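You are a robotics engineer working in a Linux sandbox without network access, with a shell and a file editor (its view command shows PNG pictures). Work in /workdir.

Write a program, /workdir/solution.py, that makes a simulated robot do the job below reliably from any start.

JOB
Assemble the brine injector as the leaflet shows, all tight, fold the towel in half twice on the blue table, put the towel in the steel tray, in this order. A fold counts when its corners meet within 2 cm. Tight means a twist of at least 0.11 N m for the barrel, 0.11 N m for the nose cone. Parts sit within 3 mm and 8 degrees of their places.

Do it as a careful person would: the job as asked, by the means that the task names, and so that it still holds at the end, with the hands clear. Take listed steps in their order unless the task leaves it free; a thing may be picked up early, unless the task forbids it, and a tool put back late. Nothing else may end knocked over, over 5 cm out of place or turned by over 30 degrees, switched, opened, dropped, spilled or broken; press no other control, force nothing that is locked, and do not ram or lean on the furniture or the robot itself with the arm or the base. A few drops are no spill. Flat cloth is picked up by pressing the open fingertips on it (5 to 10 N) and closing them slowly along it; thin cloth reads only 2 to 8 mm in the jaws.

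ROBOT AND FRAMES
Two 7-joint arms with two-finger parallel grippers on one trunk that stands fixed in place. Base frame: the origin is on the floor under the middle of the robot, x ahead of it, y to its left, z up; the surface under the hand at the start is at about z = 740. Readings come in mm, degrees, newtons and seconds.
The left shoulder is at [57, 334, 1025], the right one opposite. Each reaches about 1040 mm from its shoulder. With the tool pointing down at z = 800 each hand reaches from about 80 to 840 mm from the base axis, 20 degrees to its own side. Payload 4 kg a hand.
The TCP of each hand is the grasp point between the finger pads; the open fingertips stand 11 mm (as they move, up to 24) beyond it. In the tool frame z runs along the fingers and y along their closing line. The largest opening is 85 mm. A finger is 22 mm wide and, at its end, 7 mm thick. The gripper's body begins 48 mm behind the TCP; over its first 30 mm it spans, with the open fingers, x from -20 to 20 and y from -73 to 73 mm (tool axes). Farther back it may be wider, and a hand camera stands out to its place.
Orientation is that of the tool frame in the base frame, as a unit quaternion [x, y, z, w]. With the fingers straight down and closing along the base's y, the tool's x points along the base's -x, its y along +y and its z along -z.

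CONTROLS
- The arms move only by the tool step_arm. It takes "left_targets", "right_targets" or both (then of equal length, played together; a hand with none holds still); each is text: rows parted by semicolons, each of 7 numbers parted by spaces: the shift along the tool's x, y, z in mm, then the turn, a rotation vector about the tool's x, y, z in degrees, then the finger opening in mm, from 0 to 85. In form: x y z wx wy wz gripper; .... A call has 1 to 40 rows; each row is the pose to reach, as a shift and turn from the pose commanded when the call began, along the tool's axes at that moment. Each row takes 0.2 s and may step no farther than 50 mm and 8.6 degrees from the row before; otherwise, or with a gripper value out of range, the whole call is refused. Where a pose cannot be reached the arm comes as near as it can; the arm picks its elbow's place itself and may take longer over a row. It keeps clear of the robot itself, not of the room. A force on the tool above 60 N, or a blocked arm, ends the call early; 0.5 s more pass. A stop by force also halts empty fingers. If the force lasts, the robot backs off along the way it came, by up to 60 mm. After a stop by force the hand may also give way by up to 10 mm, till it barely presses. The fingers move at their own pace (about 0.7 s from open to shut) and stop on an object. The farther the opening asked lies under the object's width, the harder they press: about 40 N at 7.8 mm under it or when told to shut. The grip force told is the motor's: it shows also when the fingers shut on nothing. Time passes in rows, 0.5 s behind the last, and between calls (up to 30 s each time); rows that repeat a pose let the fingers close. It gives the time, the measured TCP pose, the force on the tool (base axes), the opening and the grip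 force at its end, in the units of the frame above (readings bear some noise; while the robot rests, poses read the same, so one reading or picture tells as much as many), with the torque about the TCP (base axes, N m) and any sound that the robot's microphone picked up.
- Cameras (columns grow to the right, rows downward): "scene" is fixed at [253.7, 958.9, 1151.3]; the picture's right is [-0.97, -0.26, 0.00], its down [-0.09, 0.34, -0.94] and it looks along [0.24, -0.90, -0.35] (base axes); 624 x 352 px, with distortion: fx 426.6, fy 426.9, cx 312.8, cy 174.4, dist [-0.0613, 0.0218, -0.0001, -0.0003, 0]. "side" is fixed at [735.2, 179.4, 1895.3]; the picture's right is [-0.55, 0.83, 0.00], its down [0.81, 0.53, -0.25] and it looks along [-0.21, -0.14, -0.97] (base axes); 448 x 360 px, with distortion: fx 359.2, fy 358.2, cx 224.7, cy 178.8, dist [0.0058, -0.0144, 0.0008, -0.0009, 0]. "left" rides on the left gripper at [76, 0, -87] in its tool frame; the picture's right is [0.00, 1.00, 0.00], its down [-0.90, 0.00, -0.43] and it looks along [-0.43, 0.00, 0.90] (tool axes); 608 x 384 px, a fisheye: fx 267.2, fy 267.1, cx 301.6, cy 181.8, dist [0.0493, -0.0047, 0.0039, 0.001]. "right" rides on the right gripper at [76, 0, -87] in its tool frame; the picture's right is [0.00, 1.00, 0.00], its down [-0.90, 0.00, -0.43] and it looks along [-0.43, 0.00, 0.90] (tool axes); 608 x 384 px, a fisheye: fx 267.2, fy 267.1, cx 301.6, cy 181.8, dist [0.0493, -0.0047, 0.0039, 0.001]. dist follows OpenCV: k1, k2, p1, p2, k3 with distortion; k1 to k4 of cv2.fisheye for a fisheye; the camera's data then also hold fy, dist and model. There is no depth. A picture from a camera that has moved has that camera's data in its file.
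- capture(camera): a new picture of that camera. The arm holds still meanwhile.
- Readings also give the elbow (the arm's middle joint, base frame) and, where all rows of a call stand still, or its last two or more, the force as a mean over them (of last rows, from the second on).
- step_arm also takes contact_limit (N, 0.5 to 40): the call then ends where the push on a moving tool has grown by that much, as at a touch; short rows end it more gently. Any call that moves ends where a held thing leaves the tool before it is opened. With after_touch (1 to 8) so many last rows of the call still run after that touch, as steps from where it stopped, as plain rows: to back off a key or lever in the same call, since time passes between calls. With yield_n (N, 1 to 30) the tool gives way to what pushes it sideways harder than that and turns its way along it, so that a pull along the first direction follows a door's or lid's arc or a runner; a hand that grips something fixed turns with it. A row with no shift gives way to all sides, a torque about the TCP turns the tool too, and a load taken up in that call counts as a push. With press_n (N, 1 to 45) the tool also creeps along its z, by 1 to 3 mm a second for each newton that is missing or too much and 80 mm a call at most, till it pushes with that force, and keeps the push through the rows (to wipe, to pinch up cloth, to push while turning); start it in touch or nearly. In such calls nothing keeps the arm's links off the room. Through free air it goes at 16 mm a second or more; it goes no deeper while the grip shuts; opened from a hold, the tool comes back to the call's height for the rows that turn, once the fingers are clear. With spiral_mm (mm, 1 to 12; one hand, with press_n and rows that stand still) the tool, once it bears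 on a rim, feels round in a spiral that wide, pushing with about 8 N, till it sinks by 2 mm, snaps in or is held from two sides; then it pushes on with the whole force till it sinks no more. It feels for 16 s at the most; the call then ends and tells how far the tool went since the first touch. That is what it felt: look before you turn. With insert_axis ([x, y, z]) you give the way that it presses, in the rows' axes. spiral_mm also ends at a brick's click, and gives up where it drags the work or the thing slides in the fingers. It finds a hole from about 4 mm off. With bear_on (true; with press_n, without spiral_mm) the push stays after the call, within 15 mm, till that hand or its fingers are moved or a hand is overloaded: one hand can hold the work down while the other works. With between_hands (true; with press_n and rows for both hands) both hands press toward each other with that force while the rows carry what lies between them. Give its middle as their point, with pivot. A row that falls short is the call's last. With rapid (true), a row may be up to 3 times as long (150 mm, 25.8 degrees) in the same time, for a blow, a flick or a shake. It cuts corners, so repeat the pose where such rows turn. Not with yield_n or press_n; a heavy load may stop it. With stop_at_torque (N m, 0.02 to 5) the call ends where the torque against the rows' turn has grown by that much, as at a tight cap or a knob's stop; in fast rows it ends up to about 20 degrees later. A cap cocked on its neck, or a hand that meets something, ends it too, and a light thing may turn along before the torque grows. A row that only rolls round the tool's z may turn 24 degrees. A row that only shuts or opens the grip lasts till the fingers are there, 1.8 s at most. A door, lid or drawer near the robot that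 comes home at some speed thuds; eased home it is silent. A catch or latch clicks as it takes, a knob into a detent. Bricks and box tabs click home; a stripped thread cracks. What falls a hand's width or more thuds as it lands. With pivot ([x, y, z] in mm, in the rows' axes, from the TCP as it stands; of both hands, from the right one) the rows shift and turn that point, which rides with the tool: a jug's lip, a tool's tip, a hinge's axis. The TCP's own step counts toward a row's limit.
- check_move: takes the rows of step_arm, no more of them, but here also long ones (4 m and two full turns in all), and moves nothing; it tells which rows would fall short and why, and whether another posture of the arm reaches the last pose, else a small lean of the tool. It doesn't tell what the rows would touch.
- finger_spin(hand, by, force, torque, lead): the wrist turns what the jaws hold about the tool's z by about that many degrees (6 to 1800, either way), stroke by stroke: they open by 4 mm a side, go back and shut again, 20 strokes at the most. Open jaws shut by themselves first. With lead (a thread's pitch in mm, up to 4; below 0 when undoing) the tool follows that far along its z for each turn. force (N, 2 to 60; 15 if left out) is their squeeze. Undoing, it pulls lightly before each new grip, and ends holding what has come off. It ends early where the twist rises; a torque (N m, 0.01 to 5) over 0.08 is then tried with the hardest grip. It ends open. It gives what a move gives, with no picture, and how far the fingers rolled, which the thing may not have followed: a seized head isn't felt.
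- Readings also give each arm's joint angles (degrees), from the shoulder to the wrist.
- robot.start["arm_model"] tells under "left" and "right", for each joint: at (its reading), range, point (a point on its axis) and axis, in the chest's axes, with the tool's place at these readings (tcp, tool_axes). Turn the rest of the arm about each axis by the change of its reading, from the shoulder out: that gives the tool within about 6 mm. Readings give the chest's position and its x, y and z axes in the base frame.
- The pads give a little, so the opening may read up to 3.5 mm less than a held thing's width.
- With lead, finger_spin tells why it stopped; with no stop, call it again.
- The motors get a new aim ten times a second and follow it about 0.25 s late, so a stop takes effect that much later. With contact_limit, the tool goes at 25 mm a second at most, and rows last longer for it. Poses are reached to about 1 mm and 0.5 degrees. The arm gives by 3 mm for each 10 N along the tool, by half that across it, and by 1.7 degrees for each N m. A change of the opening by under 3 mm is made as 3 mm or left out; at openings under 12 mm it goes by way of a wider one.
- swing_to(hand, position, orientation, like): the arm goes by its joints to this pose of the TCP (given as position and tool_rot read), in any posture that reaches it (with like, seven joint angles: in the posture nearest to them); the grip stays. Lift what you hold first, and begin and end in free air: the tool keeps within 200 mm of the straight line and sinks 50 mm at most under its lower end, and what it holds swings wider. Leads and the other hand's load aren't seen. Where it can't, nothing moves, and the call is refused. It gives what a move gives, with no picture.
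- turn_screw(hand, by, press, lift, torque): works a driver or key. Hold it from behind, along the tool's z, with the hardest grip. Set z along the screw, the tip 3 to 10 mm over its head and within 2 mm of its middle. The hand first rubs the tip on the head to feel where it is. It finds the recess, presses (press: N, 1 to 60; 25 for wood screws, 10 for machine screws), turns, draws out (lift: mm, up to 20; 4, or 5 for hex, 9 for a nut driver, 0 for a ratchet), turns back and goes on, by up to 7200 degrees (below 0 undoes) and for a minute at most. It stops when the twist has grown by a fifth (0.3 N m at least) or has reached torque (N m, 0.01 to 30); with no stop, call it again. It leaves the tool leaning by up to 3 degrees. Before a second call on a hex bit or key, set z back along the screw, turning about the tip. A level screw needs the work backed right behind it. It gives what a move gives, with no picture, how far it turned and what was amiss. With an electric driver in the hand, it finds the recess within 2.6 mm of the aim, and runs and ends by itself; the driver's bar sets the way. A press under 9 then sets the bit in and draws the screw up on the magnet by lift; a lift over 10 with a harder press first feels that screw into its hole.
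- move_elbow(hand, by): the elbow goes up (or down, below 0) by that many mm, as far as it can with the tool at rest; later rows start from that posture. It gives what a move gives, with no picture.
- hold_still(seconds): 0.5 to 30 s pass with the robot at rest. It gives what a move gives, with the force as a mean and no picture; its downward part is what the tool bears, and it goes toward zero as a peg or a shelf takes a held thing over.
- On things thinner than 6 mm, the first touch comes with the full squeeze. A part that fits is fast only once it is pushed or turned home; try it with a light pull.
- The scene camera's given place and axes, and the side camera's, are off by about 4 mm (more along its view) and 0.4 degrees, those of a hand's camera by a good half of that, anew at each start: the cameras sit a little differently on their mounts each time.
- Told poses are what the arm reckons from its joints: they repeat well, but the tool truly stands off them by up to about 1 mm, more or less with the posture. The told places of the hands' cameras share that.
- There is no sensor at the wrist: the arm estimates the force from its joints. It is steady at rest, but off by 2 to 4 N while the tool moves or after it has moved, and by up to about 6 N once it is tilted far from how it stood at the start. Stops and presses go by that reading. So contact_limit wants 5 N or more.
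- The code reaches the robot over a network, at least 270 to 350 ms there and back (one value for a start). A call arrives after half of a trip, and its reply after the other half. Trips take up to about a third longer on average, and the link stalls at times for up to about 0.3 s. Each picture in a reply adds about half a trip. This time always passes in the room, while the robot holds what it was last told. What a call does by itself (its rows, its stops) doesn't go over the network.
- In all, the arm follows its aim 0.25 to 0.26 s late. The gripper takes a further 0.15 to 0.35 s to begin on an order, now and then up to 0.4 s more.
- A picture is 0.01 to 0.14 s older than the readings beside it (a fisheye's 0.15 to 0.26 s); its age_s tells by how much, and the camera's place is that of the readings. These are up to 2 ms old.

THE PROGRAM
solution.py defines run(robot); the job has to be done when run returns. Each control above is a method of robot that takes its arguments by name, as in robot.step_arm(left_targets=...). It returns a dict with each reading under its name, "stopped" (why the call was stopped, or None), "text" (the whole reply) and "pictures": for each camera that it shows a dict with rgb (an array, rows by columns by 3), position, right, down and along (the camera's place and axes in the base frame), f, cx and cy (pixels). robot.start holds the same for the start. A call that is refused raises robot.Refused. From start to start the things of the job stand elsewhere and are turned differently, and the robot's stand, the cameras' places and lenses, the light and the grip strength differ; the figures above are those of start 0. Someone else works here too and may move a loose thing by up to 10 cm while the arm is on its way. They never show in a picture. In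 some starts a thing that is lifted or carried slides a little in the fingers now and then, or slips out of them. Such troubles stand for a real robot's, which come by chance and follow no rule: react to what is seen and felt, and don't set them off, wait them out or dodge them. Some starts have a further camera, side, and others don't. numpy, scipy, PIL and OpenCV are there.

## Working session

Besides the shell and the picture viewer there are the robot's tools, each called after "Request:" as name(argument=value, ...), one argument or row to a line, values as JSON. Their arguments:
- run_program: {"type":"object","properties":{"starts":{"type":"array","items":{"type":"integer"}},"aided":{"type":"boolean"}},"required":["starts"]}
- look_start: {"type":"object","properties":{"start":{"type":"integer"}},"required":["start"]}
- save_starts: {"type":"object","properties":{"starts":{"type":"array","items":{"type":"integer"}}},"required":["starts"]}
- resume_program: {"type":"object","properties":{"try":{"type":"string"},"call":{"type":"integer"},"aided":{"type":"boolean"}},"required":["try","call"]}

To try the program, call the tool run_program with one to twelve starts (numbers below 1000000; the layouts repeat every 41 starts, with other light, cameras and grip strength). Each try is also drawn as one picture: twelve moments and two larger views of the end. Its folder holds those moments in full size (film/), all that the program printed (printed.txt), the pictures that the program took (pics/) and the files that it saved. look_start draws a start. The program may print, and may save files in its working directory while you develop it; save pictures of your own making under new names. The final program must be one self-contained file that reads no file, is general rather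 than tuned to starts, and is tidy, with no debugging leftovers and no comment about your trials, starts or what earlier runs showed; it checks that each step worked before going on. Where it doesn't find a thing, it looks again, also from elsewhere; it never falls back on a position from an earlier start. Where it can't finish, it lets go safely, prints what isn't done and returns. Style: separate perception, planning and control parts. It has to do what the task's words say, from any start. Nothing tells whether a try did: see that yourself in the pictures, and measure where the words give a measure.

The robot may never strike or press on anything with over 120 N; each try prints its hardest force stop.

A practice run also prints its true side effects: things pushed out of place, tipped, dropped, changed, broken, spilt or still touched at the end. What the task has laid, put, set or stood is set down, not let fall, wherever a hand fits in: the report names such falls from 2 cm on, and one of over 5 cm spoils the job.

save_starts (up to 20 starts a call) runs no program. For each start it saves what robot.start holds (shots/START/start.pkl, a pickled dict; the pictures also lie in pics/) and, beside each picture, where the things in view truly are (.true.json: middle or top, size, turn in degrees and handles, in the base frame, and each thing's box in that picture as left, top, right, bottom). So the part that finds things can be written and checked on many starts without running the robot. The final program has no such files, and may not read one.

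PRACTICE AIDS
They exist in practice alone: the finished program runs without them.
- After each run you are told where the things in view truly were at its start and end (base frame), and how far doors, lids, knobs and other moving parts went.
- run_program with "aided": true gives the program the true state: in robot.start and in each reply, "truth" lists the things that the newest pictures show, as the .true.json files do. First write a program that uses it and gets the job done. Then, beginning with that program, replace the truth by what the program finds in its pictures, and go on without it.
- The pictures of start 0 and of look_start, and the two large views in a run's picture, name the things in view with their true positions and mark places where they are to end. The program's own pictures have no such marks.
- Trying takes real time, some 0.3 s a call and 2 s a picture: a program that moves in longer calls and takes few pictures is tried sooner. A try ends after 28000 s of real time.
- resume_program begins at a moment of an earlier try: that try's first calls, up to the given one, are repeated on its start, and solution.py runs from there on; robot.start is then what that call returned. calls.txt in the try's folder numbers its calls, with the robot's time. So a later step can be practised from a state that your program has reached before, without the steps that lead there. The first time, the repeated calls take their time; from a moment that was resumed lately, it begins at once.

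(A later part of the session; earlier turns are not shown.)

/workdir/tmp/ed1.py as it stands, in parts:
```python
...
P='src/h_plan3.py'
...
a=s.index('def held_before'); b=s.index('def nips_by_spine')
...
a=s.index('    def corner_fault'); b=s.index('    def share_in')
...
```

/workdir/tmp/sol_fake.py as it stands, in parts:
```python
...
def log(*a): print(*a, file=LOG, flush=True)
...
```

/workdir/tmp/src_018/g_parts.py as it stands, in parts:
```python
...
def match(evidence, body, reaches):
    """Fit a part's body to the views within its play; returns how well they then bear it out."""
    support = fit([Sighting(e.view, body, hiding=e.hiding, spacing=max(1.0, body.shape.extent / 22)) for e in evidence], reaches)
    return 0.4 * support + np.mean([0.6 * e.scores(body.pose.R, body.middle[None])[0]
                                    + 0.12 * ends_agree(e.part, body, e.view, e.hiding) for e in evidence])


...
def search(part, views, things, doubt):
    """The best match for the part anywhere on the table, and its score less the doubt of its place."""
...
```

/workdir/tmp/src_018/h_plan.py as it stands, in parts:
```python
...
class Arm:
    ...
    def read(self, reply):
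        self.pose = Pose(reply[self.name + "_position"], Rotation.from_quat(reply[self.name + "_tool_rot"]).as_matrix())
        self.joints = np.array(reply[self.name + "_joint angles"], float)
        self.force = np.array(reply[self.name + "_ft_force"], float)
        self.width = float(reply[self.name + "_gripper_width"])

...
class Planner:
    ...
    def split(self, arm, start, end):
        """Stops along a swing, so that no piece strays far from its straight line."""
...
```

```bash
cd /workdir && cat > tmp/hg.py <<'E'
import sys,re,ast,glob,numpy as np
for d in sorted(glob.glob('runs/01[678]_start*')):
    L=open(d+'/log.txt').read().split('\n'); plan=None; prev=None; hang=None; draws=[]
    for l in L:
        if l.startswith('PLAN'): plan=l; before=prev; hang=None; draws=[]
        if l.startswith('DRAW'): draws.append(l.split(' ',3)[3])
        if l.startswith('HANG'):
            m=re.search(r'own (\[\[.*?\]\])',l); hang=m and np.array(ast.literal_eval(m[1]),float)
        if l.startswith('LOOK'):
            m=re.match(r'LOOK t=(\d+) folds (\d) area (\S+) rect (.*?) weaves.* own (\[\[.*?\]\]) open \S+ top (\S+)',l); c=np.array(ast.literal_eval(m[5]),float); prev=c
            if m[2]!='2' or plan is None or 'fold [175' not in plan: continue
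            way=float(re.search(r'way (\S+)',plan)[1]); front=float(re.search(r'front (\S+)',plan)[1]); lean=re.search(r'lean (\S+)',plan)[1]
            nips=np.array(ast.literal_eval(plan.split('nips ')[1]))
            def fr(a,P,o): a=np.radians(a); return np.c_[(P[:,:2]-o)@[np.cos(a),np.sin(a)],(P[:,:2]-o)@[-np.sin(a),np.cos(a)],P[:,2]]
            b=fr(front,before,nips.mean(0)); a=fr(way,c,c[:,:2].mean(0))
            ah=b[:,0]>0; st=re.findall(r"\('(\w)\w+'.*?\], (\d+)\)",plan)
            openhand=st[0 if b[0,1]<0 else 1]
            h='' if hang is None else 'hangz ahead %s behind %s diff %.0f'%(hang[ah,2],hang[~ah,2],hang[~ah,2].mean()-hang[ah,2].mean())
            print(d[5:].replace('_start',':'),'lean',lean,'way',way,'before %.1f'%(b[ah,0].mean()+b[~ah,0].mean()),'after %.1f'%(a[~ah,0].mean()-a[ah,0].mean()),h,'open hand',openhand,draws[-1],'top',m[6])
            plan=None
E
python tmp/hg.py; cat src/g_towel.py
```

```text
017:12 lean 30 way 90.0 before 2.0 after -17.0 hangz ahead [41. 36.] behind [30. 43.] diff -2 open hand ('r', '14') [7.2, 4.8] top 35.0
017:18 lean 30 way 90.0 before 10.5 after 16.0 hangz ahead [10. 25.] behind [51. 43.] diff 30 open hand ('r', '0') [4.4, 4.1] top 25.0
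017:2 lean 0 way 90.0 before 10.5 after -43.5 hangz ahead [ 3. 26.] behind [39.  1.] diff 6 open hand ('l', '14') [10.0, 10.4] top 31.0
017:22 lean 30 way -90.0 before 5.5 after 14.5 hangz ahead [ 8. 30.] behind [42. 40.] diff 22 open hand ('r', '0') [6.3, 10.0] top 29.0
017:32 lean 30 way 90.0 before -2.0 after -17.0 hangz ahead [28. 27.] behind [14. 33.] diff -4 open hand ('r', '0') [4.0, 4.0] top 18.0
017:38 lean 0 way -90.0 before 9.0 after 0.5 hangz ahead [28. 23.] behind [38. 44.] diff 16 open hand ('r', '0') [7.6, 4.4] top 25.0
017:40 lean 30 way 90.0 before 8.6 after -1.0 hangz ahead [11. 27.] behind [35. 30.] diff 14 open hand ('r', '0') [4.0, 4.3] top 23.0
017:48 lean 30 way 90.0 before 4.5 after -7.0 hangz ahead [26. 27.] behind [24. 32.] diff 2 open hand ('l', '0') [4.8, 3.6] top 22.0
017:63 lean 30 way -90.0 before 13.5 after 18.0 hangz ahead [12. 26.] behind [48. 46.] diff 28 open hand ('r', '0') [4.6, 5.3] top 25.0
017:7 lean 30 way 90.0 before 6.5 after 14.0 hangz ahead [12. 26.] behind [49. 39.] diff 25 open hand ('l', '0') [4.4, 5.5] top 28.0
017:79 lean 0 way -90.0 before 5.0 after -0.5 hangz ahead [32. 23.] behind [26. 39.] diff 5 open hand ('r', '0') [3.6, 6.0] top 30.0
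018:12 lean 30 way 90.0 before 5.0 after -1.0 hangz ahead [30. 34.] behind [43. 46.] diff 12 open hand ('l', '14') [4.5, 4.0] top 36.0
018:40 lean 30 way 90.0 before 1.5 after -2.0 hangz ahead [27. 24.] behind [30. 33.] diff 6 open hand ('r', '0') [6.0, 5.2] top 31.0
018:53 lean 30 way 90.0 before 3.4 after -2.0 hangz ahead [29. 28.] behind [30. 42.] diff 8 open hand ('r', '0') [4.8, 3.5] top 27.0


# ---------------------------------------------------------------------------
# Perception: the towel
# ---------------------------------------------------------------------------

TOWEL, STRIPES = vec(350, 290), np.array([9, 8])
CELL = TOWEL / STRIPES
FRINGE = 3.0  # by which the outline in a picture is wider than the cloth


def squares_of(crossings, red_at):
    """The squares of the check, as indices of four crossings anticlockwise."""
    links = {i: [] for i in range(len(crossings))}
    for i, j in spatial.cKDTree(crossings).query_pairs(49):
        if norm(crossings[i] - crossings[j]) > 24 and red_at(np.linspace(crossings[i], crossings[j], 9)[None]).min() > 0.45:
            links[i].append(j)
            links[j].append(i)
    squares = []
    for a, near in links.items():
        for b, d in itertools.permutations(near, 2):
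            for c in set(links[b]) & set(links[d]) - {a}:
                p, q, r, s = crossings[[a, b, c, d]]
                if np.cross(q - p, s - p)[2] > 0.8 * norm(q - p) * norm(s - p) and norm(p + r - q - s) < 9:
                    squares.append((a, b, c, d))
    return squares


def patches_of(squares):
    """Group squares that share sides. Each patch gives its crossings' indices, and its squares, by complex place."""
    beside, patches = {square[:2]: square for square in squares}, []
    while beside:
        a, b = next(iter(beside))
        nodes, cells, sides = {0j: a, 1 + 0j: b}, set(), [(0j, 1 + 0j)]
        for p, q in sides:
            square = beside.pop((nodes[p], nodes[q]), ())
            places = (p, q, q + 1j * (q - p), p + 1j * (q - p))
            if square and all(nodes[place] == i if place in nodes else i not in nodes.values() for place, i in zip(places, square)):
                nodes.update(zip(places, square))
                cells.add(sum(places) / 4)
                for k in range(4):
                    beside.pop((square[k - 1], square[k]), None)
                    sides.append((places[k], places[k - 1]))
        patches.append((nodes, cells))
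    return sorted(patches, key=lambda patch: -len(patch[1]))


class Weave:
    """A patch of the towel that lies open. Places count stripes from the patch's first, along the towel's length and width."""

    def __init__(self, outline, crossings, nodes, cells):
        self.points = crossings[list(nodes.values())]
        places, cells = (np.array([(z.real, z.imag) for z in group]) for group in (nodes, cells))
        self.places, self.cells = places - places.min(0), cells - places.min(0)
        pitches = [np.percentile([norm(crossings[nodes[z + step]] - crossings[i]) for z, i in nodes.items() if z + step in nodes], 65)
                   for step in (1, 1j)]
        if np.argmax(pitches + 99 * (self.places.max(0) >= STRIPES[1])):
            self.places, self.cells = self.places[:, ::-1], self.cells[:, ::-1]
        self.last = self.places.max(0)
        self.hems = np.array([[self.hem_share(outline, axis, end) for end in (0, 1)] for axis in (0, 1)])

    def frame(self, place):
        """Rows: the point at a place, and the steps from there to the next stripes."""
        offsets = self.places - place
        weights = np.exp(-0.5 * (offsets ** 2).sum(1, keepdims=True) / 0.8) + 1e-3
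        return np.linalg.lstsq(weights * np.pad(offsets, ((0, 0), (1, 0)), constant_values=1), weights * self.points, rcond=None)[0]

    def hem_share(self, outline, axis, end):
        """Along how much of its whole length the first or last stripe has the cloth's edge half a square beyond it."""
        frames = np.array([self.frame(place) for place in self.places[self.places[:, axis] == end * self.last[axis]]])
        probes = frames[:, None, 0] + (2 * end - 1) * vec(0.28, 0.72, 1.0)[:, None] * frames[:, None, 1 + axis]
        cloth = outline.value("cloth", probes) > 0.5
        return np.where(outline.in_view(probes)[:, 1], ~cloth[:, 1:].any(1), 0.75)[cloth[:, 0]].sum() / STRIPES[1 - axis]

    def strips(self, axis):
        """Each row of squares that runs along an axis, as its place across and its first and last stripe."""
        rows = [self.cells[self.cells[:, 1 - axis] == across, axis] for across in np.arange(0.5, self.last[1 - axis])]
        return [(across + 0.5, row.min() - 0.5, row.max() + 0.5) for across, row in enumerate(rows)]


class Outline:
    """The towel in one view, laid on the table's plane: its edge, run through anticlockwise, and its open patches."""

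    STEP = 1.5

    def __init__(self, view, things, centre, reach=330.0):
        self.view, self.level = view, TABLE_Z + 2
        self.points, self.weaves, self.area = np.zeros((0, 3)), [], 0.0
        grid = np.stack(np.meshgrid(*[np.arange(-reach, reach, self.STEP)] * 2, [0], indexing="ij"), -1)[:, :, 0]
        grid += vec(*centre[:2], self.level)
        others = [body for name, body in things.items() if name not in ("table", "table top", "towel", "tray")]
        self.open = np.float32(view.without(*others).open_to_view & ~view.silhouette(others, 1))
        self.top = things["table top"]
        stripes, white = self.value("stripe", grid), self.value("white", grid)
        before_tray = sample(np.float32(view.silhouette([things["tray"]], 5)), view.project(grid)) > 0
        cloth = np.where(before_tray, cv2.morphologyEx(stripes, cv2.MORPH_CLOSE, disc(18)),
                         cv2.GaussianBlur(self.value("cloth", grid), (0, 0), 1.0)) > 0.5
        cloth = cv2.morphologyEx(np.uint8(cloth & self.in_view(grid)), cv2.MORPH_OPEN, disc(2))
        count, labels = cv2.connectedComponents(cloth)
        striped = ndimage.sum(np.minimum(*(cv2.blur(layer, (17, 17)) for layer in (stripes, white))), labels, range(count))
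        if count < 2 or striped[1:].max() < 150:
            return
        towel = labels == 1 + striped[1:].argmax()
        contour = max(cv2.findContours(np.uint8(towel), cv2.RETR_EXTERNAL, cv2.CHAIN_APPROX_NONE)[0], key=len)
        self.area = cv2.contourArea(contour) * self.STEP ** 2
        self.trace(grid[contour[:, 0, 1], contour[:, 0, 0]])
        blurred = cv2.GaussianBlur(stripes, (0, 0), 3.2)
        crossings = grid[ndimage.binary_dilation(towel, disc(3)) & (blurred == ndimage.maximum_filter(blurred, 11)) & (blurred > 0.45)]
        patches = patches_of(squares_of(crossings, functools.partial(self.value, "stripe")))
        self.weaves = [Weave(self, crossings, *patch) for patch in patches[:3]]

    def value(self, colour, points):
        return sample(self.view.likeness(colour), self.view.project(points))

    def in_view(self, points):
        on_top = (np.abs(self.top.pose.inverse() @ points) < TABLE_TOP.vertices.max(0) - [5, 5, -99]).all(-1)
        return on_top & (sample(self.open, self.view.project(points)) > 0.9)

    def trace(self, ring):
        """Lay evenly spaced points on the edge of the cloth."""
        ring = ring[::-1] if np.cross(ring, np.roll(ring, -1, 0))[:, 2].sum() < 0 else ring
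        for settle in (True, False):
            ring = ndimage.gaussian_filter1d(ring, 1.5, axis=0, mode="wrap")
            run = np.append(0, np.cumsum(np.linalg.norm(np.roll(ring, -1, 0) - ring, axis=1)))
            ring = np.stack([np.interp(np.arange(0, run[-1], self.STEP), run, np.append(k, k[0])) for k in ring.T], 1)
            self.normals = np.cross(units(ndimage.gaussian_filter1d(ring, 3, axis=0, order=1, mode="wrap")), Z)
            if settle:
                inside = self.value("cloth", ring[:, None] + self.normals[:, None] * np.linspace(-3.5, 3.5, 15)[:, None])
                ring = ring + self.normals * (7.5 * inside.mean(1) - 3.75)[:, None]
        self.points = ring
        self.free = self.in_view(ring[:, None] + 7 * self.normals[:, None])[:, 0]

    def corners(self):
        """Bends of the edge that may be the towel's own corners, best first: (the chance of that, point, the ways of its two sides)."""
        local, found = lattice(*[np.arange(4.0, 38, 2)] * 2), []
        patterns = np.exp(-0.5 * (np.abs(local - lattice(*[(17, 20, 23)] * 2)[:, None]).min(-1) / 4.5) ** 2)
        patterns = units(patterns - patterns.mean(1, keepdims=True))
        for i in np.flatnonzero(self.free)[::2]:
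            sides = self.points[(i + np.outer((1, -1), range(4, 22))) % len(self.points)]
            ways, (first, second) = units(sides[:, 9:].mean(1) - sides[:, :9].mean(1)), sides.mean(1)
            if np.cross(*ways)[2] > 0.7:
                vertex = first + ways[0] * np.cross(second - first, ways[1])[2] / np.cross(*ways)[2]
                red = self.value("stripe", (vertex + local @ ways)[None])[0]
                likeness = (patterns @ unit(red - red.mean())).max() - norm(vertex - self.points[i]) / 40
                found.append((np.interp(likeness, (-1, 0.5, 0.65, 0.85, 1), (0, 0.2, 0.68, 0.96, 1)), self.points[i], ways))
        found.sort(key=lambda corner: -corner[0])
        return [corner for k, corner in enumerate(found) if all(norm(corner[1] - better[1]) > 25 for better in found[:k])]

    def farthest_from(self, points):
        """The point of the edge that is farthest from all of these, and the ways of the edge from there."""
        i = spatial.distance.cdist(self.points, points).min(1).argmax()
        return self.points[i], units(self.points.take((i + 25, i - 25), 0, mode="wrap") - self.points[i])

    def fault(self, weave, places):
        """How far, at worst, the edge is from some places of a weave."""
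        return spatial.distance.cdist([weave.frame(place)[0] for place in places], self.points).min(1).max()

    def rectangle(self, way):
        """The rectangle that fits best: its pose, with x as near to this way as may be, its depth that way and its width."""
        yaw = np.angle(((self.normals[self.free] @ (1, 1j, 0)) ** 4).sum(), deg=True) / 4
        yaw = bearing(way) + wrap(yaw - bearing(way), 90)
        ways = np.array([heading(yaw + 90 * i) for i in range(4)])
        reaches = np.array([np.median(self.points[np.argsort(self.normals @ way)[-len(self.points) // 7:]] @ way) for way in ways])
        return on_table(*((reaches[:2] - reaches[2:]) / 2 @ ways[:2])[:2], yaw), *reaches[:2] + reaches[2:]

    def tip(self, pose, side):
        """How far a folded towel reaches at the left (1) or right (-1) end of its open edge, in its rectangle's frame."""
        ring = (pose.inverse() @ self.points)[:, :2] * (-1, side)
        distances = np.linalg.norm(ring - np.percentile(ring, 85, axis=0), axis=1)
        return (np.percentile(ring[distances < distances.min() + 30], 90, axis=0) - FRINGE) * (-1, side)

    def open_ends(self, pose):
        """The right and left end of that edge: of the outline, and of the top layer."""
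        weave, tips = self.weaves[0], np.array([self.tip(pose, side) for side in (-1, 1)])
        tops = (pose.inverse() @ [weave.frame(place)[0] for place in lattice(*((-0.5, last + 0.5) for last in weave.last))])[:, :2]
        return np.array([tips, tops[spatial.distance.cdist(tips, tops).argmin(1)]])

    def fold_gap(self, way, spine, depth):
        """How far apart the corners are of a towel that was folded to these sizes, with its spine lying this way.

        Layers that don't match make the outline too large at the open edge, or stand out from under the top one."""
        pose, deep, wide = self.rectangle(way)
        if not self.weaves or abs(deep - depth) > 40 or abs(wide - spine) > 40:
            return np.inf
        tips, tops = self.open_ends(pose)
        uncovered = np.linalg.norm(tops - tips, axis=1)
        return max(math.hypot(np.ptp(tips[:, 1]) - spine, 2 * (deep / 2 - FRINGE - tips[:, 0].min() - depth)),
                   uncovered.max() if spine > 200 else uncovered.min())

    def share_in(self, tray):
        return (np.abs(tray.pose.inverse() @ self.points) < TRAY.vertices.max(0) + 3).all(1).mean()

    def body(self, height):
        (x, y), sizes, yaw = cv2.minAreaRect(np.float32(self.points[:, :2]))
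        return Body(Shape(Box(vec(*sizes, 0) / -2, vec(*sizes, 2 * height) / 2)), on_table(x, y, yaw))

    def likeness_near(self, point, view):
        """How well a later view agrees with this one round a point (1 at best), or None where it shows too little."""
        spots = vec(*point[:2], self.level) + lattice(*[np.arange(-51, 52, 3.0)] * 2, [0])[None]
        seen = self.in_view(spots) & (sample(np.float32(view.open_to_view), view.project(spots)) > 0.9)
        if seen.sum() < 150:
            return None

        def pattern(view, spots):
            layers = np.array([sample(view.likeness(colour), view.project(spots))[seen] for colour in ("stripe", "cloth")])
            return unit((layers - layers.mean(1, keepdims=True)).ravel())

        before = pattern(self.view, spots)
        return max(before @ pattern(view, spots + shift) for shift in lattice(*[(-6, -3, 0, 3, 6)] * 2, [0]))
```

```bash
cd /workdir && cat tmp/tv5.py
```

```text
import sys; sys.path.insert(0,'tools')
from common import *
import re,ast
ims=[]; size=int(os.environ.get('S',390)); cols=int(os.environ.get('C',4)); half=int(os.environ.get('H',215))
for a in sys.argv[1:]:
    run,s,n=a.split(':'); looks=[]; last=None
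    for l in open('/workdir/runs/%03d_start%s/log.txt'%(int(run),s)):
        m=re.search(r'(v\d+_\w+_inspect\d.pkl)',l)
        if m: last=m[1]
        if l.startswith('LOOK'): looks.append([last,[],'',re.search(r't=\d+',l)[0]])
        if l.startswith('PLAN'): looks[-1][1]=ast.literal_eval(l.split('nips ')[1].strip()); looks[-1][2]=re.search(r'way \S+',l)[0]
        if l.startswith('DRAW 2'): looks[-1][2]+=l.strip()[6:]
    for f,nips,txt,tt in (looks if n=='*' else [looks[int(i)] for i in n.split(',')]):
        v=loadv('/workdir/runs/%03d_start%s/'%(int(run),s)+f); t=v.truth['towel']; c=np.array(t['centre']); k=size/(2*half)
        im=np.ascontiguousarray(gam(rectify(v,vec(c[0]+half,c[1]+half,742),-Y,-X,2*half,2*half,k),0.9)[:size,:size,::-1])
        q=lambda p:(int((c[1]+half-p[1])*k),int((c[0]+half-p[0])*k))
        for i,p in enumerate(t['own_corners']):
            pp=v.on_level(v.project(np.array(p,float)),742); cv2.circle(im,q(pp),4,(0,0,0),1); cv2.putText(im,'%s%d'%('ABCD'[i],p[2]-740),(q(pp)[0]+5,q(pp)[1]-4),0,0.45,(0,0,0))
        for p,col in zip(nips,((0,160,0),(255,0,0))): cv2.circle(im,q(p),int(21*k),col,2); cv2.circle(im,q(p),2,col,-1)
        ims.append(label(label(im,'%s:%s %s'%(run,s,tt)),txt,size-5))
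sheet(ims,cols)
```

```bash
cd /workdir && cat tools/lv.sh; for d in runs/015_start* runs/016_start*; do if grep -q "=====" $d/log.txt; then echo "== $d"; grep -h "=====\|PRINT\|^END" $d/log.txt | cut -c1-110 | tr '\n' ';' | sed 's/===== //g'; echo; fi; done
```

```text
#!/bin/bash
# lv.sh run start [from-regex] [to-regex]: compact log
f=$(printf 'runs/%03d_start%d/log.txt' $1 $2)
sed -n "/${3:-.}/,/${4:-ZZZZ}/p" /workdir/$f | sed -E "s/(left|right) joints allow a turn about the tool's z of: \[[^]]*\]//g; s/: the force on the tool changed by as much as was asked; the commanded pose now lies on the row's line, as far along as the tool got/ TOUCH/; s/step_arm //; s/\{'contact_limit': ([0-9.]+)\}/cl\1/; s/ +/ /g"
== runs/015_start14
wide nozzle aside t=39;plunger seat t=271;dose collar seat t=412;return spring seat t=456;winged cap seat t=518;piston seat t=582;barrel seat t=662;PRINT At the barrel: the thread of the barrel does not take;PRINT time up;
== runs/015_start26
barrel aside t=43;plunger seat t=108;dose collar seat t=177;PRINT At the dose collar: the dose collar has slid too far in the fingers;return spring seat t=298;winged cap seat t=388;piston seat t=439;barrel seat t=490;nose cone seat t=652;needle seat t=791;needle guard seat t=851;PRINT time up;
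== runs/015_start39
wide nozzle aside t=39;plunger seat t=231;dose collar seat t=285;return spring seat t=439;winged cap seat t=486;piston seat t=592;barrel seat t=641;PRINT At the barrel: the thread of the barrel does not take;PRINT time up;
```

```bash
cd /workdir && cat src/k_assembly.py src/m_job.py
```

```text
# ---------------------------------------------------------------------------
# Control: the injector
# ---------------------------------------------------------------------------

class Assembly:
    """Builds the injector part by part. The left hand works; the right one lends its camera."""

    HOVER = 9.0  # over its mouth, where a held part is looked at
    TORQUE, LEAD = 0.2, 1.5

    def __init__(self, rig, scout):
        self.rig, self.scout, self.things = rig, scout, rig.things
        self.hand, self.helper = rig.arms
        self.loose = list(PARTS)

    def run(self):
        for part in PARTS:
            if level_under(self.things[part.name].middle, self.things) > TABLE_Z + 11:
                self.persist(part, "aside")
        for part in PARTS:
            self.persist(part, "seat")
            self.loose.remove(part)

    def persist(self, part, aim):
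        """Move things till this part has been put on its seat, or aside."""
        for _ in range(14):
            try:
                step = self.approach(part, aim == "seat")
                self.carry_out(step)
                if (step.part, step.kind) == (part, aim):
                    return
            except Trouble as trouble:
                if any(arm.load for arm in self.rig.arms):
                    raise
                print(f"At the {part.name}: {trouble}")
                if isinstance(trouble, Bump):
                    self.rig.let_go()
        raise Failure(f"the {part.name} could not be fitted")

    def reach(self, arm, stop, opening, ahead):
        """Go to a (pose, joints); the helper gives way where it has to, its camera still turned to the stand."""
        poses, costs = self.rig.aside(self.rig.other(arm), stop[0].p)
        if arm is self.hand:
            places = lattice((-60, -120), (-300, -380, -460), (210, 280), (-75, -90, -105, -120))
            poses = [Pose(self.things["stand"].pose.p + place[:3], down(place[3], -65)) for place in places] + poses
            costs = np.append(np.abs(places - places[1]).sum(1) / 150, costs + 5)
        self.rig.lead(arm, [stop], opening, (poses, costs), ahead, stay=True)

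    def next_step(self, part, final):
        for missing in self.loose:
            if missing.name not in self.things:
                self.scout.hunt(missing, self.hand.pose.p)
        for arm in self.rig.arms:
            step = plan_step(self.rig.planner, arm, part, self.loose, final and arm is self.hand)
            if step:
                return step
        part.caution = 0.0
        self.scout.reconsider(part, self.hand)
        raise Trouble(f"no hand can get at the {part.name}")

    def approach(self, part, final):
        """Plan the next step, and bring the hand in front of what it is to move, as just seen."""
        near_views = {}
        for attempt in range(6):
            step = self.next_step(part, final)
            threaded = threaded_by(step.part, step.pick.part, self.things["stand"]) > 5
            if step.part not in near_views and not threaded:
                near_views[step.part] = self.scout.close_look(step.arm, step.part, step.pick.back)
            self.reach(step.arm, step.pick.stops[1], step.pick.opening, step.pick.stops)
            if threaded:
                return step
            if not self.scout.confirm(step.part, [near_views[step.part], self.rig.look(step.arm)]):
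                del near_views[step.part]
                continue
            planned, step.pick.part = step.pick.part, matched(step.part, step.pick.part, self.things[step.part.name].pose)
            middles = [pose @ step.part.shape.middle for pose in (planned, step.pick.part)]
            if norm(middles[1] - middles[0]) < 3.5 + attempt / 2 and planned.gap(step.pick.part)[1] < 7 + 3 * attempt:
                return step
        raise Trouble(f"the {part.name} does not stay in its place")

    def carry_out(self, step):
        if step.kind == "push":
            return self.push_along(step)
        self.take(step)
        try:
            return self.fit(step.part, step.place) if step.kind == "seat" else self.set_down(step, step.place)
        except Trouble:
            if step.arm.load:
                rest = self.access_now(step.arm, step.pick.hold, rest_station(self.rig.planner, step.arm, step.part))
                self.set_down(step, rest or step.pick)
            raise

    def push_along(self, step):
        rig, arm, shift = self.rig, step.arm, step.place.part.p - step.pick.part.p
        if rig.creep(arm, step.pick.tool) and norm(arm.pose.p - step.pick.tool.p) > 3:
            rig.line(arm, step.pick.back, step=10)
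            raise Trouble(f"the fingers did not get behind the {step.part.name}")
        rig.feel(arm, arm.pose.shifted(shift + 4 * unit(shift)), 2.5, 12)
        self.things[step.part.name] = step.part.at(step.place.part)
        clear = arm.pose.shifted(-3 * unit(shift))
        rig.line(arm, clear, clear.shifted(step.place.lift * Z), step=10)

    def take(self, step):
        rig, arm, pick = self.rig, step.arm, step.pick
        if norm(arm.pose.p - pick.back.p) > 2:
            rig.line(arm, pick.back, rest=0)
        if not rig.creep(arm, pick.tool) or norm(arm.pose.p - pick.tool.p) < 3:
            rig.set_opening(arm, 0)
            if -4 < arm.width - pick.hold.width < 3:
                del self.things[step.part.name]
                step.part.caution = 0.0
                arm.load = step.part.at(pick.hold.tool.inverse())
                rig.line(arm, arm.pose.shifted(pick.lift * Z), step=8, rest=0)
                return
        self.release(arm, pick)
        step.part.caution = (step.part.caution + 1.5) % 6
        raise Trouble(f"the hand got no hold of the {step.part.name}")

    def release(self, arm, access):
        arm.load = None
        self.rig.set_opening(arm, access.opening, 4)
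        self.rig.line(arm, arm.pose @ Pose(-access.hold.backoff * Z), step=10)

    def set_down(self, step, place):
        self.reach(step.arm, place.stops[2], 0, place.stops)
        self.rig.creep(step.arm, place.tool.shifted(-5 * Z), 12)
        self.things[step.part.name] = step.part.at(place.part)
        self.release(step.arm, place)

    @staticmethod
    def access_now(arm, hold, station):
        """The access to a station with the hold that the hand truly has, or None."""
        accesses, _ = plan_transfer([dataclasses.replace(hold, tool=arm.load.pose.inverse())], [station])
        return accesses and accesses[0]

    def watch_places(self, part, place, variety):
        """Poses from which the helper sees a part enter, as square to the working hand's view as can be."""
        held = place.part.shifted((part.depth + self.HOVER) * Z)
        tool = held @ place.hold.tool
        places = lattice((235, 275, 320), range(-165, -14, 15), (-85, -72, -60, -45))
        poses = [viewpoint(held.p, distance, down(*angles), 15) for distance, *angles in places]
        points = held.p + np.concatenate([5 * Lathe.CIRCLE[::12] + level * Z for level in (-18, -9, 0, 5)])
        screens = [Body(hand_shape(place.hold.width), tool), self.things["stand"], self.things["leaflet"]]
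        own = unit((tool @ CAMERA.p - held.p) * [1, 1, 0])
        costs = [8 * unseen(points, pose, screens) + 5 * (unit((pose.p - held.p) * [1, 1, 0]) @ own) ** 2 for pose in poses]
        return poses, costs + places @ vec(1 / 50, 0, 1 / 30) + variety * self.rig.chance.random(len(poses))

    def stand_views(self, part, pose):
        return StandViews([self.rig.look(arm) for arm in self.rig.arms], self.things, part, pose)

    def fit(self, part, place):
        """Put the held part on its seat and make it fast."""
        rig, hand, clicks = self.rig, self.hand, self.rig.clicks
        for attempt in range(2 if part.sheer or part.bore else 4):
            rig.lead(hand, place.stops[2:], 0, self.watch_places(part, place, attempt), place.stops)
            seat = seat_pose(part, self.things["stand"])
            with contextlib.suppress(Slip):
                mouth = self.line_up(part, place)
                if mouth is None:
                    place = self.access_now(hand, place.hold, seat_station(rig.planner, hand, part))
                    if place is None:
                        raise Trouble(f"the {part.name} has slid too far in the fingers")
                    continue
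                seat = mouth.shifted((part.seat - part.entry) * Z)
                if not self.insert(part, mouth):
                    continue
                if part.joint == "push":
                    self.press(clicks)
            break
        else:
            if part.bore and mouth:
                part.ends_known, hand.load = True, part.at(upended(part, hand.load.pose))
            raise Trouble(f"the {part.name} does not go on")
        slipped = hand.load is None
        self.release(hand, place)
        if part.joint == "loose" or (slipped and rig.clicks == clicks):
            self.check(part, seat)
        if part.joint == "screw":
            self.screw(part, seat)
        if part.joint == "push" and rig.clicks == clicks:
            self.press_down(part, seat, clicks)
        if part.joint != "loose":
            body, support = self.stand_views(part, seat).seated(seat)
            self.things[part.name] = part.at(body.pose if support > 0.3 else seat)

    def bring(self, pose, step, limit=6.0):
        """Move the held part to a pose; tells whether something was touched on the way."""
        return self.rig.feel(self.hand, pose @ self.hand.load.pose.inverse(), step, limit)

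    def held_pose(self):
        return self.hand.pose @ self.hand.load.pose

    def line_up(self, part, place):
        """Bring the held part close over what takes it. Returns the pose in which it enters, or None if it has slid."""
        hand, mouth = self.hand, place.part.shifted(part.depth * Z)
        for _ in range(3):
            if self.bring(mouth.shifted(self.HOVER * Z), 5, 8):
                self.rig.line(hand, hand.pose.shifted(self.HOVER * Z))
            seen = self.stand_views(part, self.held_pose())
            held = seen.held(self.held_pose(), hand.pose)
            hand.load, mouth = part.at(hand.pose.inverse() @ held.pose), Pose(seen.mouth(), mouth.R)
            if max(place.hold.tool.gap(hand.load.pose.inverse())) > 5:
                return None
            if norm((mouth.p - held.pose.p)[:2]) < 2.5 and mouth.gap(held.pose)[1] < 2.5:
                break
        return mouth

    def insert(self, part, mouth):
        """Lower the held part through its mouth on to its seat; tells whether it got there. If not, it is lifted out."""
        home = mouth.p[2] - part.depth + (9 if part.slide else 4.5)
        legs = [(5.5, 1.5), (2.5, 1.5), (-5, 1), (17 - part.depth, 4), (-part.depth - 10 * (not part.slide), 1.2)]
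        while legs and mouth:
            goal, step = mouth.shifted(legs[0][0] * Z), legs[0][1]
            if goal.p[2] > self.held_pose().p[2] - 1 or not self.bring(goal, step, 5.5 + step / 2):
                del legs[0]
            elif self.held_pose().p[2] < home:
                break
            else:
                rim, mouth = mouth, self.feel_for_way(part, mouth)
        if self.held_pose().p[2] < home:
            return True
        self.rig.line(self.hand, self.hand.pose.shifted(((mouth or rim).p[2] + self.HOVER - self.held_pose().p[2]) * Z), step=5)
        return False

    def feel_for_way(self, part, mouth):
        """Get the held part past where it has caught. Returns the mouth as it was felt, or None."""
        rig, hand, caught = self.rig, self.hand, self.held_pose().p[2]
        if not part.probes:
            rig.play({hand: [(hand.aim, 0)] * 2}, press_n=8, spiral_mm=3.5, insert_axis=(-hand.pose.R[2]).tolist())
            return Pose(vec(*self.held_pose().p[:2], mouth.p[2]), mouth.R) if self.held_pose().p[2] < caught - 2 else None
        for probe in part.probes:
            tried = mouth.shifted(self.things["stand"].pose.R @ vec(*probe, 0))
            tool = tried.shifted((caught - mouth.p[2]) * Z) @ hand.load.pose.inverse()
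            rig.line(hand, hand.aim.shifted(2.5 * Z), tool.shifted(2.5 * Z), step=3, rest=0)
            rig.feel(hand, tool.shifted(-7 * Z), 1.2)
            if self.held_pose().p[2] < caught - 3.5:
                return tried
        return None

    def press(self, clicks):
        """Press down ever harder till a click is heard, or the hand sinks without one."""
        start = self.hand.pose.p[2]
        for stroke in (10, 4, 4, 4, 3):
            if self.rig.clicks > clicks or self.hand.pose.p[2] < start - 6:
                return
            self.rig.line(self.hand, self.hand.aim.shifted(-stroke * Z), step=1.2, rest=0, contact_limit=30)

    def press_down(self, part, seat, clicks):
        """Press a part home with the fingertips on it."""
        self.things[part.name] = part.at(seat)
        access = plan_press(self.rig.planner, self.hand, part, seat)
        if access:
            self.reach(self.hand, access.stops[2], access.hold.width, access.stops)
            self.rig.creep(self.hand, access.tool.shifted(-8 * Z), 18)
            self.press(clicks)
            self.rig.line(self.hand, access.over, step=8)
            self.rig.line(self.hand, access.over)
        if self.rig.clicks == clicks:
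            self.check(part, seat)
            print(f"The {part.name} is on its seat, but it did not click")

    def screw(self, part, seat):
        """Take a part that sits on its thread from above, and turn it till it is tight."""
        rig, hand = self.rig, self.hand
        self.things[part.name] = part.at(seat.shifted(2 * Z))
        access, turned = plan_spin(rig.planner, hand, part, self.things[part.name].pose), 0.0
        if access is None:
            raise Failure(f"the hand can't get over the {part.name}")
        rolls = [(access.tool @ Pose(np.zeros(3), turn(Z, roll)), access.joints[0]) for roll in range(0, 360, 45)]
        rig.lead(hand, access.stops[1:2], access.opening, self.watch_places(part, access, 0), rolls, stay=True)
        rig.creep(hand, access.tool)
        for _ in range(7):
            rolled, stopped = self.spin(max(900 - turned, 90), self.TORQUE)
            turned += rolled
            if stopped and turned < 300:
                self.spin(-turned - 120, 0.5)
                turned = 0.0
            elif rolled < 20 if stopped else turned > 860:
                break
        rig.line(hand, hand.pose.shifted(access.hold.backoff * Z).turned(from_rotvec(access.lean)), step=10)
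        if not stopped or not turned:
            if part.either_way_up:
                part.ends_known, self.things[part.name] = True, part.at(upended(part, seat))
            raise Trouble(f"the thread of the {part.name} does not take")

    def spin(self, angle, torque):
        """Turn what lies between the fingers. Returns by how much, and whether the twist rose to this torque."""
        stopped = self.rig.call("finger_spin", hand=self.hand.name, by=angle, force=20, torque=torque, lead=math.copysign(self.LEAD, angle))
        self.hand.opening, self.hand.aim = min(self.hand.width, 85), self.hand.pose
        return float(re.search(r"fingers rolled: -?([\d.]+)", self.rig.reply["text"])[1]), "twist" in str(stopped)

    def check(self, part, seat):
        """See that a part lies on its seat; in doubt, look again from nearer by."""
        self.things[part.name] = part.at(seat)
        for closer in (False, True):
            views = [self.scout.close_look(self.hand, part, self.hand.pose) if closer else self.rig.look(self.hand)]
            body, support = StandViews(views + [self.rig.look(self.helper)], self.things, part, seat).seated(seat)
            if support > 0.33 and body.pose.p[2] < seat.p[2] + (3 if part.joint == "loose" else 5):
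                self.things[part.name] = part.at(body.pose)
                return
        self.things[part.name] = part.at(body.pose)
        if support <= 0.33:
            del self.things[part.name]
        raise Trouble(f"the {part.name} is not on its seat")


# ---------------------------------------------------------------------------
# The job
# ---------------------------------------------------------------------------

def run(robot):
    rig = Rig(robot)
    scout = Scout(rig)
    undone = ["assemble the injector", "fold the towel twice and put it in the tray"]
    try:
        scout.survey()
        Assembly(rig, scout).run()
        undone.pop(0)
        TowelWork(rig, scout).run()
        print("The injector is assembled, and the folded towel lies in the tray.")
    except Exception as failure:
        print(f"Not done: {'; '.join(undone)} ({failure}).")
    rig.let_go()
```

```bash
cd /workdir && for d in runs/01[0134]_start*; do if grep -q "=====" $d/log.txt; then echo "== $d"; grep -h "=====\|PRINT\|^END" $d/log.txt | cut -c1-90 | tr '\n' ';' | sed 's/===== //g; s/ seat t=/@/g'; echo; fi; done; tools/lv.sh 15 14 "===== barrel" | grep -v "^ *[0-9.]* \(step_arm\|check\|capture\)" | cut -c1-200 | grep "SEEN\|STEP\|SPIN\|PRINT\|HELD\|INSERT\|SEATED\|TAKEN"
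```

```text
== runs/010_start0
plunger@38;dose collar@161;return spring@229;PRINT At the return spring: the left hand lost what it held;PRINT At the return spring: the left hand lost what it held;PRINT At the return spring: no hand can get at the return spring;PRINT At the return spring: no hand can get at the return spring;PRINT At the return spring: no hand can get at the return spring;PRINT At the return spring: no hand can get at the return spring;PRINT At the return spring: no hand can get at the return spring;PRINT At the return spring: no hand can get at the return spring;PRINT At the return spring: no hand can get at the return spring;PRINT FAIL <run_path>.Failure: the return spring could not be fitted;END t=508 cpu 146;
== runs/010_start1
plunger@39;dose collar@161;return spring@208;winged cap@323;piston@370;PRINT The piston was pressed with 38 N, but no click was heard;barrel@451;nose cone@586;needle@738;PRINT The needle was pressed with 38 N, but no click was heard;needle guard@800;PRINT time up;
== runs/010_start10
needle guard aside t=39;PRINT At the needle guard: the hand got no hold of the needle guard;plunger@189;dose collar@282;return spring@407;winged cap@466;piston@514;PRINT The piston was pressed with 38 N, but no click was heard;barrel@563;nose cone@705;PRINT time up;
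== runs/010_start14
wide nozzle aside t=38;plunger@265;dose collar@320;return spring@362;winged cap@479;piston@540;PRINT At the piston: swing_to was refused: it found no way there; nothing moved;PRINT The piston was pressed with 38 N, but no click was heard;barrel@644;PRINT time up;
== runs/010_start3
plunger@41;dose collar@130;PRINT At the dose collar: the left hand lost what it held;return spring@224;winged cap@270;piston@325;PRINT At the piston: swing_to was refused: it found no way there; nothing moved;PRINT At the piston: swing_to was refused: it found no way there; nothing moved;PRINT At the piston: swing_to was refused: it found no way there; nothing moved;PRINT At the piston: the left hand lost what it held;PRINT At the piston: the left hand lost what it held;PRINT time up;
== runs/010_start9
plunger@39;dose collar@258;return spring@338;PRINT At the return spring: swing_to was refused: it found no way there; nothing moved;PRINT At the return spring: the return spring has slid too far in the fingers;PRINT At the return spring: the return spring does not go on;PRINT At the return spring: the hand got no hold of the return spring;PRINT At the return spring: the return spring is not on its seat;PRINT time up;
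== runs/011_start1
plunger@39;dose collar@154;return spring@196;winged cap@249;piston@312;barrel@415;nose cone@585;needle@723;needle guard@792;PRINT At the needle guard: an arm was stopped on its way: stopped in row 6 (left hand): th;PRINT At the needle guard: an arm was stopped on its way: stopped in row 3 (left hand): th;PRINT At the needle guard: the needle guard is not on its seat;PRINT At the needle guard: the needle guard does not stay in its place;PRINT time up;
== runs/011_start14
wide nozzle aside t=70;plunger@289;dose collar@338;return spring@390;PRINT At the return spring: an arm was stopped on its way: stopped in row 1 (right hand): ;winged cap@497;piston@568;barrel@612;PRINT At the barrel: the thread of the barrel does not take;PRINT At the barrel: the barrel is not to be seen in the fingers;nose cone@972;PRINT time up;
== runs/011_start20
needle guard aside t=38;plunger@273;dose collar@324;return spring@390;PRINT At the return spring: the return spring has slid too far in the fingers;PRINT At the return spring: the hand got no hold of the return spring;PRINT At the return spring: no hand can get at the return spring;PRINT At the return spring: no hand can get at the return spring;PRINT At the return spring: no hand can get at the return spring;PRINT At the return spring: no hand can get at the return spring;PRINT At the return spring: no hand can get at the return spring;PRINT At the return spring: no hand can get at the return spring;PRINT At the return spring: no hand can get at the return spring;PRINT At the return spring: no hand can get at the return spring;PRINT At the return spring: no hand can get at the return spring;PRINT At the return spring: no hand can get at the return spring;PRINT At the return spring: no hand can get at the return spring;PRINT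 At the return spring: no hand can get at the return spring;PRINT FAIL <run_path>.Failure: the return spring could not be fitted;END t=797 cpu 211;
== runs/011_start9
plunger@39;dose collar@125;return spring@174;PRINT At the return spring: the return spring is not to be seen in the fingers;PRINT At the return spring: the return spring is not to be seen in the fingers;winged cap@371;piston@458;barrel@527;PRINT At the barrel: the thread of the barrel does not take;nose cone@848;needle@984;PRINT time up;
== runs/013_start17
plunger@42;dose collar@124;return spring@195;winged cap@272;piston@333;barrel@378;nose cone@537;needle@696;needle guard@740;PRINT At the needle guard: the needle guard does not go on;PRINT At the needle guard: the needle guard does not stay in its place;PRINT time up;
== runs/013_start20
needle guard aside t=37;PRINT At the needle guard: the needle guard does not stay in its place;plunger@274;dose collar@324;return spring@377;winged cap@434;piston@483;barrel@538;nose cone@682;needle@817;needle guard@863;wide nozzle@924;END t=1021 cpu 137;
== runs/013_start28
plunger@46;dose collar@170;return spring@225;PRINT At the return spring: the return spring does not stay in its place;PRINT At the return spring: the hand got no hold of the return spring;PRINT At the return spring: the left arm was stopped on its way: stopped (left hand): the ;winged cap@553;piston@626;barrel@691;PRINT At the barrel: no hand can get at the barrel;PRINT At the barrel: no hand can get at the barrel;PRINT At the barrel: no hand can get at the barrel;PRINT At the barrel: the thread of the barrel does not take;nose cone@1105;PRINT time up;
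== runs/013_start31
plunger@40;dose collar@173;PRINT At the dose collar: the hand got no hold of the dose collar;PRINT At the dose collar: the hand got no hold of the dose collar;PRINT At the dose collar: the hand got no hold of the dose collar;PRINT At the dose collar: the hand got no hold of the dose collar;PRINT At the dose collar: the hand got no hold of the dose collar;PRINT At the dose collar: the hand got no hold of the dose collar;PRINT At the dose collar: the hand got no hold of the dose collar;PRINT At the dose collar: the hand got no hold of the dose collar;PRINT At the dose collar: the hand got no hold of the dose collar;PRINT At the dose collar: the hand got no hold of the dose collar;PRINT At the dose collar: the hand got no hold of the dose collar;PRINT At the dose collar: the hand got no hold of the dose collar;PRINT At the dose collar: the hand got no hold of the dose collar;PRINT At the dose collar: the hand got no hold of the dose collar;PRINT FAIL <run_path>.Failure: the dose collar could not be fitted;END t=557 cpu 156;
== runs/014_start28
plunger@46;dose collar@128;return spring@174;PRINT At the return spring: no hand can get at the return spring;PRINT At the return spring: no hand can get at the return spring;PRINT At the return spring: no hand can get at the return spring;PRINT At the return spring: no hand can get at the return spring;PRINT At the return spring: no hand can get at the return spring;PRINT At the return spring: no hand can get at the return spring;PRINT At the return spring: the return spring does not stay in its place;PRINT At the return spring: the hand got no hold of the return spring;PRINT At the return spring: the hand got no hold of the return spring;PRINT At the return spring: no hand can get at the return spring;PRINT At the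 return spring: the hand got no hold of the return spring;PRINT At the return spring: the hand got no hold of the return spring;PRINT At the return spring: the hand got no hold of the return spring;PRINT At the return spring: the hand got no hold of the return spring;PRINT FAIL <run_path>.Failure: the return spring could not be fitted;END t=1094 cpu 371;
== runs/014_start31
plunger@39;dose collar@114;PRINT At the dose collar: the hand got no hold of the dose collar;PRINT At the dose collar: the hand got no hold of the dose collar;PRINT At the dose collar: the hand got no hold of the dose collar;return spring@339;winged cap@400;piston@463;barrel@530;nose cone@692;needle@829;needle guard@877;PRINT At the needle guard: the needle guard does not go on;wide nozzle@1061;PRINT At the wide nozzle: the left hand lost what it held;PRINT At the wide nozzle: the left hand lost what it held;PRINT time up;
STEP cpu 0.2 left barrel seat (0, 0) hold [ 0. 0. 85.6] costs [0.1 0. 0.2] open 46.0 46.0 pick z [ 0. 0. -1.] place z [ 0. -0. -1.]
SEEN barrel [412. 464.6 780. ] [-0. -0. 1.] scores 0.26 0.15 truth [411.0, 464.0, 780.0] t180 y-7 z[740.0, 820.0]
TAKEN width 32.8
HELD barrel [583.1 170.5 928.3] [-0. 0. 1.] change [ 1.7 -0.1 -1.1] [0. 0.1 0. ] off [-1.5 -0.3 -9.5] known [0.96, 0.73, 0.74, 0.9] cpu 0.2 truth [582.0, 171.0, 927.0] t180 y131 z[887.0, 967.0]
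INSERT True [582.5 169.5 77.7]
SPIN (770.0, False) {'stopped': None, 't': 800.2, 'fingers rolled': 770.0, 'strokes': 5}
SPIN (130.0, False) {'stopped': None, 't': 825.3, 'fingers rolled': 130.0, 'strokes': 3}
PRINT At the barrel: the thread of the barrel does not take
STEP cpu 0.4 left barrel seat (0, 90) hold [-11.6 0. 47. ] costs [2.3 1.6 1.8] open 46.0 46.0 pick z [-0.2 -1. 0. ] place z [0.9 0.3 0. ]
TAKEN width 32.4
HELD barrel [585.4 171.2 930.4] [ 0. -0. 1.] change [-4. -0.6 3.9] [0. 0.1 0.6] off [ -4.3 -2.8 -11.2] known [0.97, 0.8, 0.93, 0.0] cpu 1.8 truth [584.0, 174.0, 929.0] t0 y-34 z[889.0, 969.0]
HELD barrel [581.6 170.2 926.3] [-0. -0. 1.] change [ 0.5 -0.1 -0.1] [ 0. -0.1 0.3] off [-0.7 -1.5 -7. ] known [0.98, 0.8, 0.74, 0.22] cpu 1.8 truth [580.0, 173.0, 925.0] t1 y-34 z[885.0, 965.0]
INSERT True [581. 168.9 80.8]
PRINT time up
```

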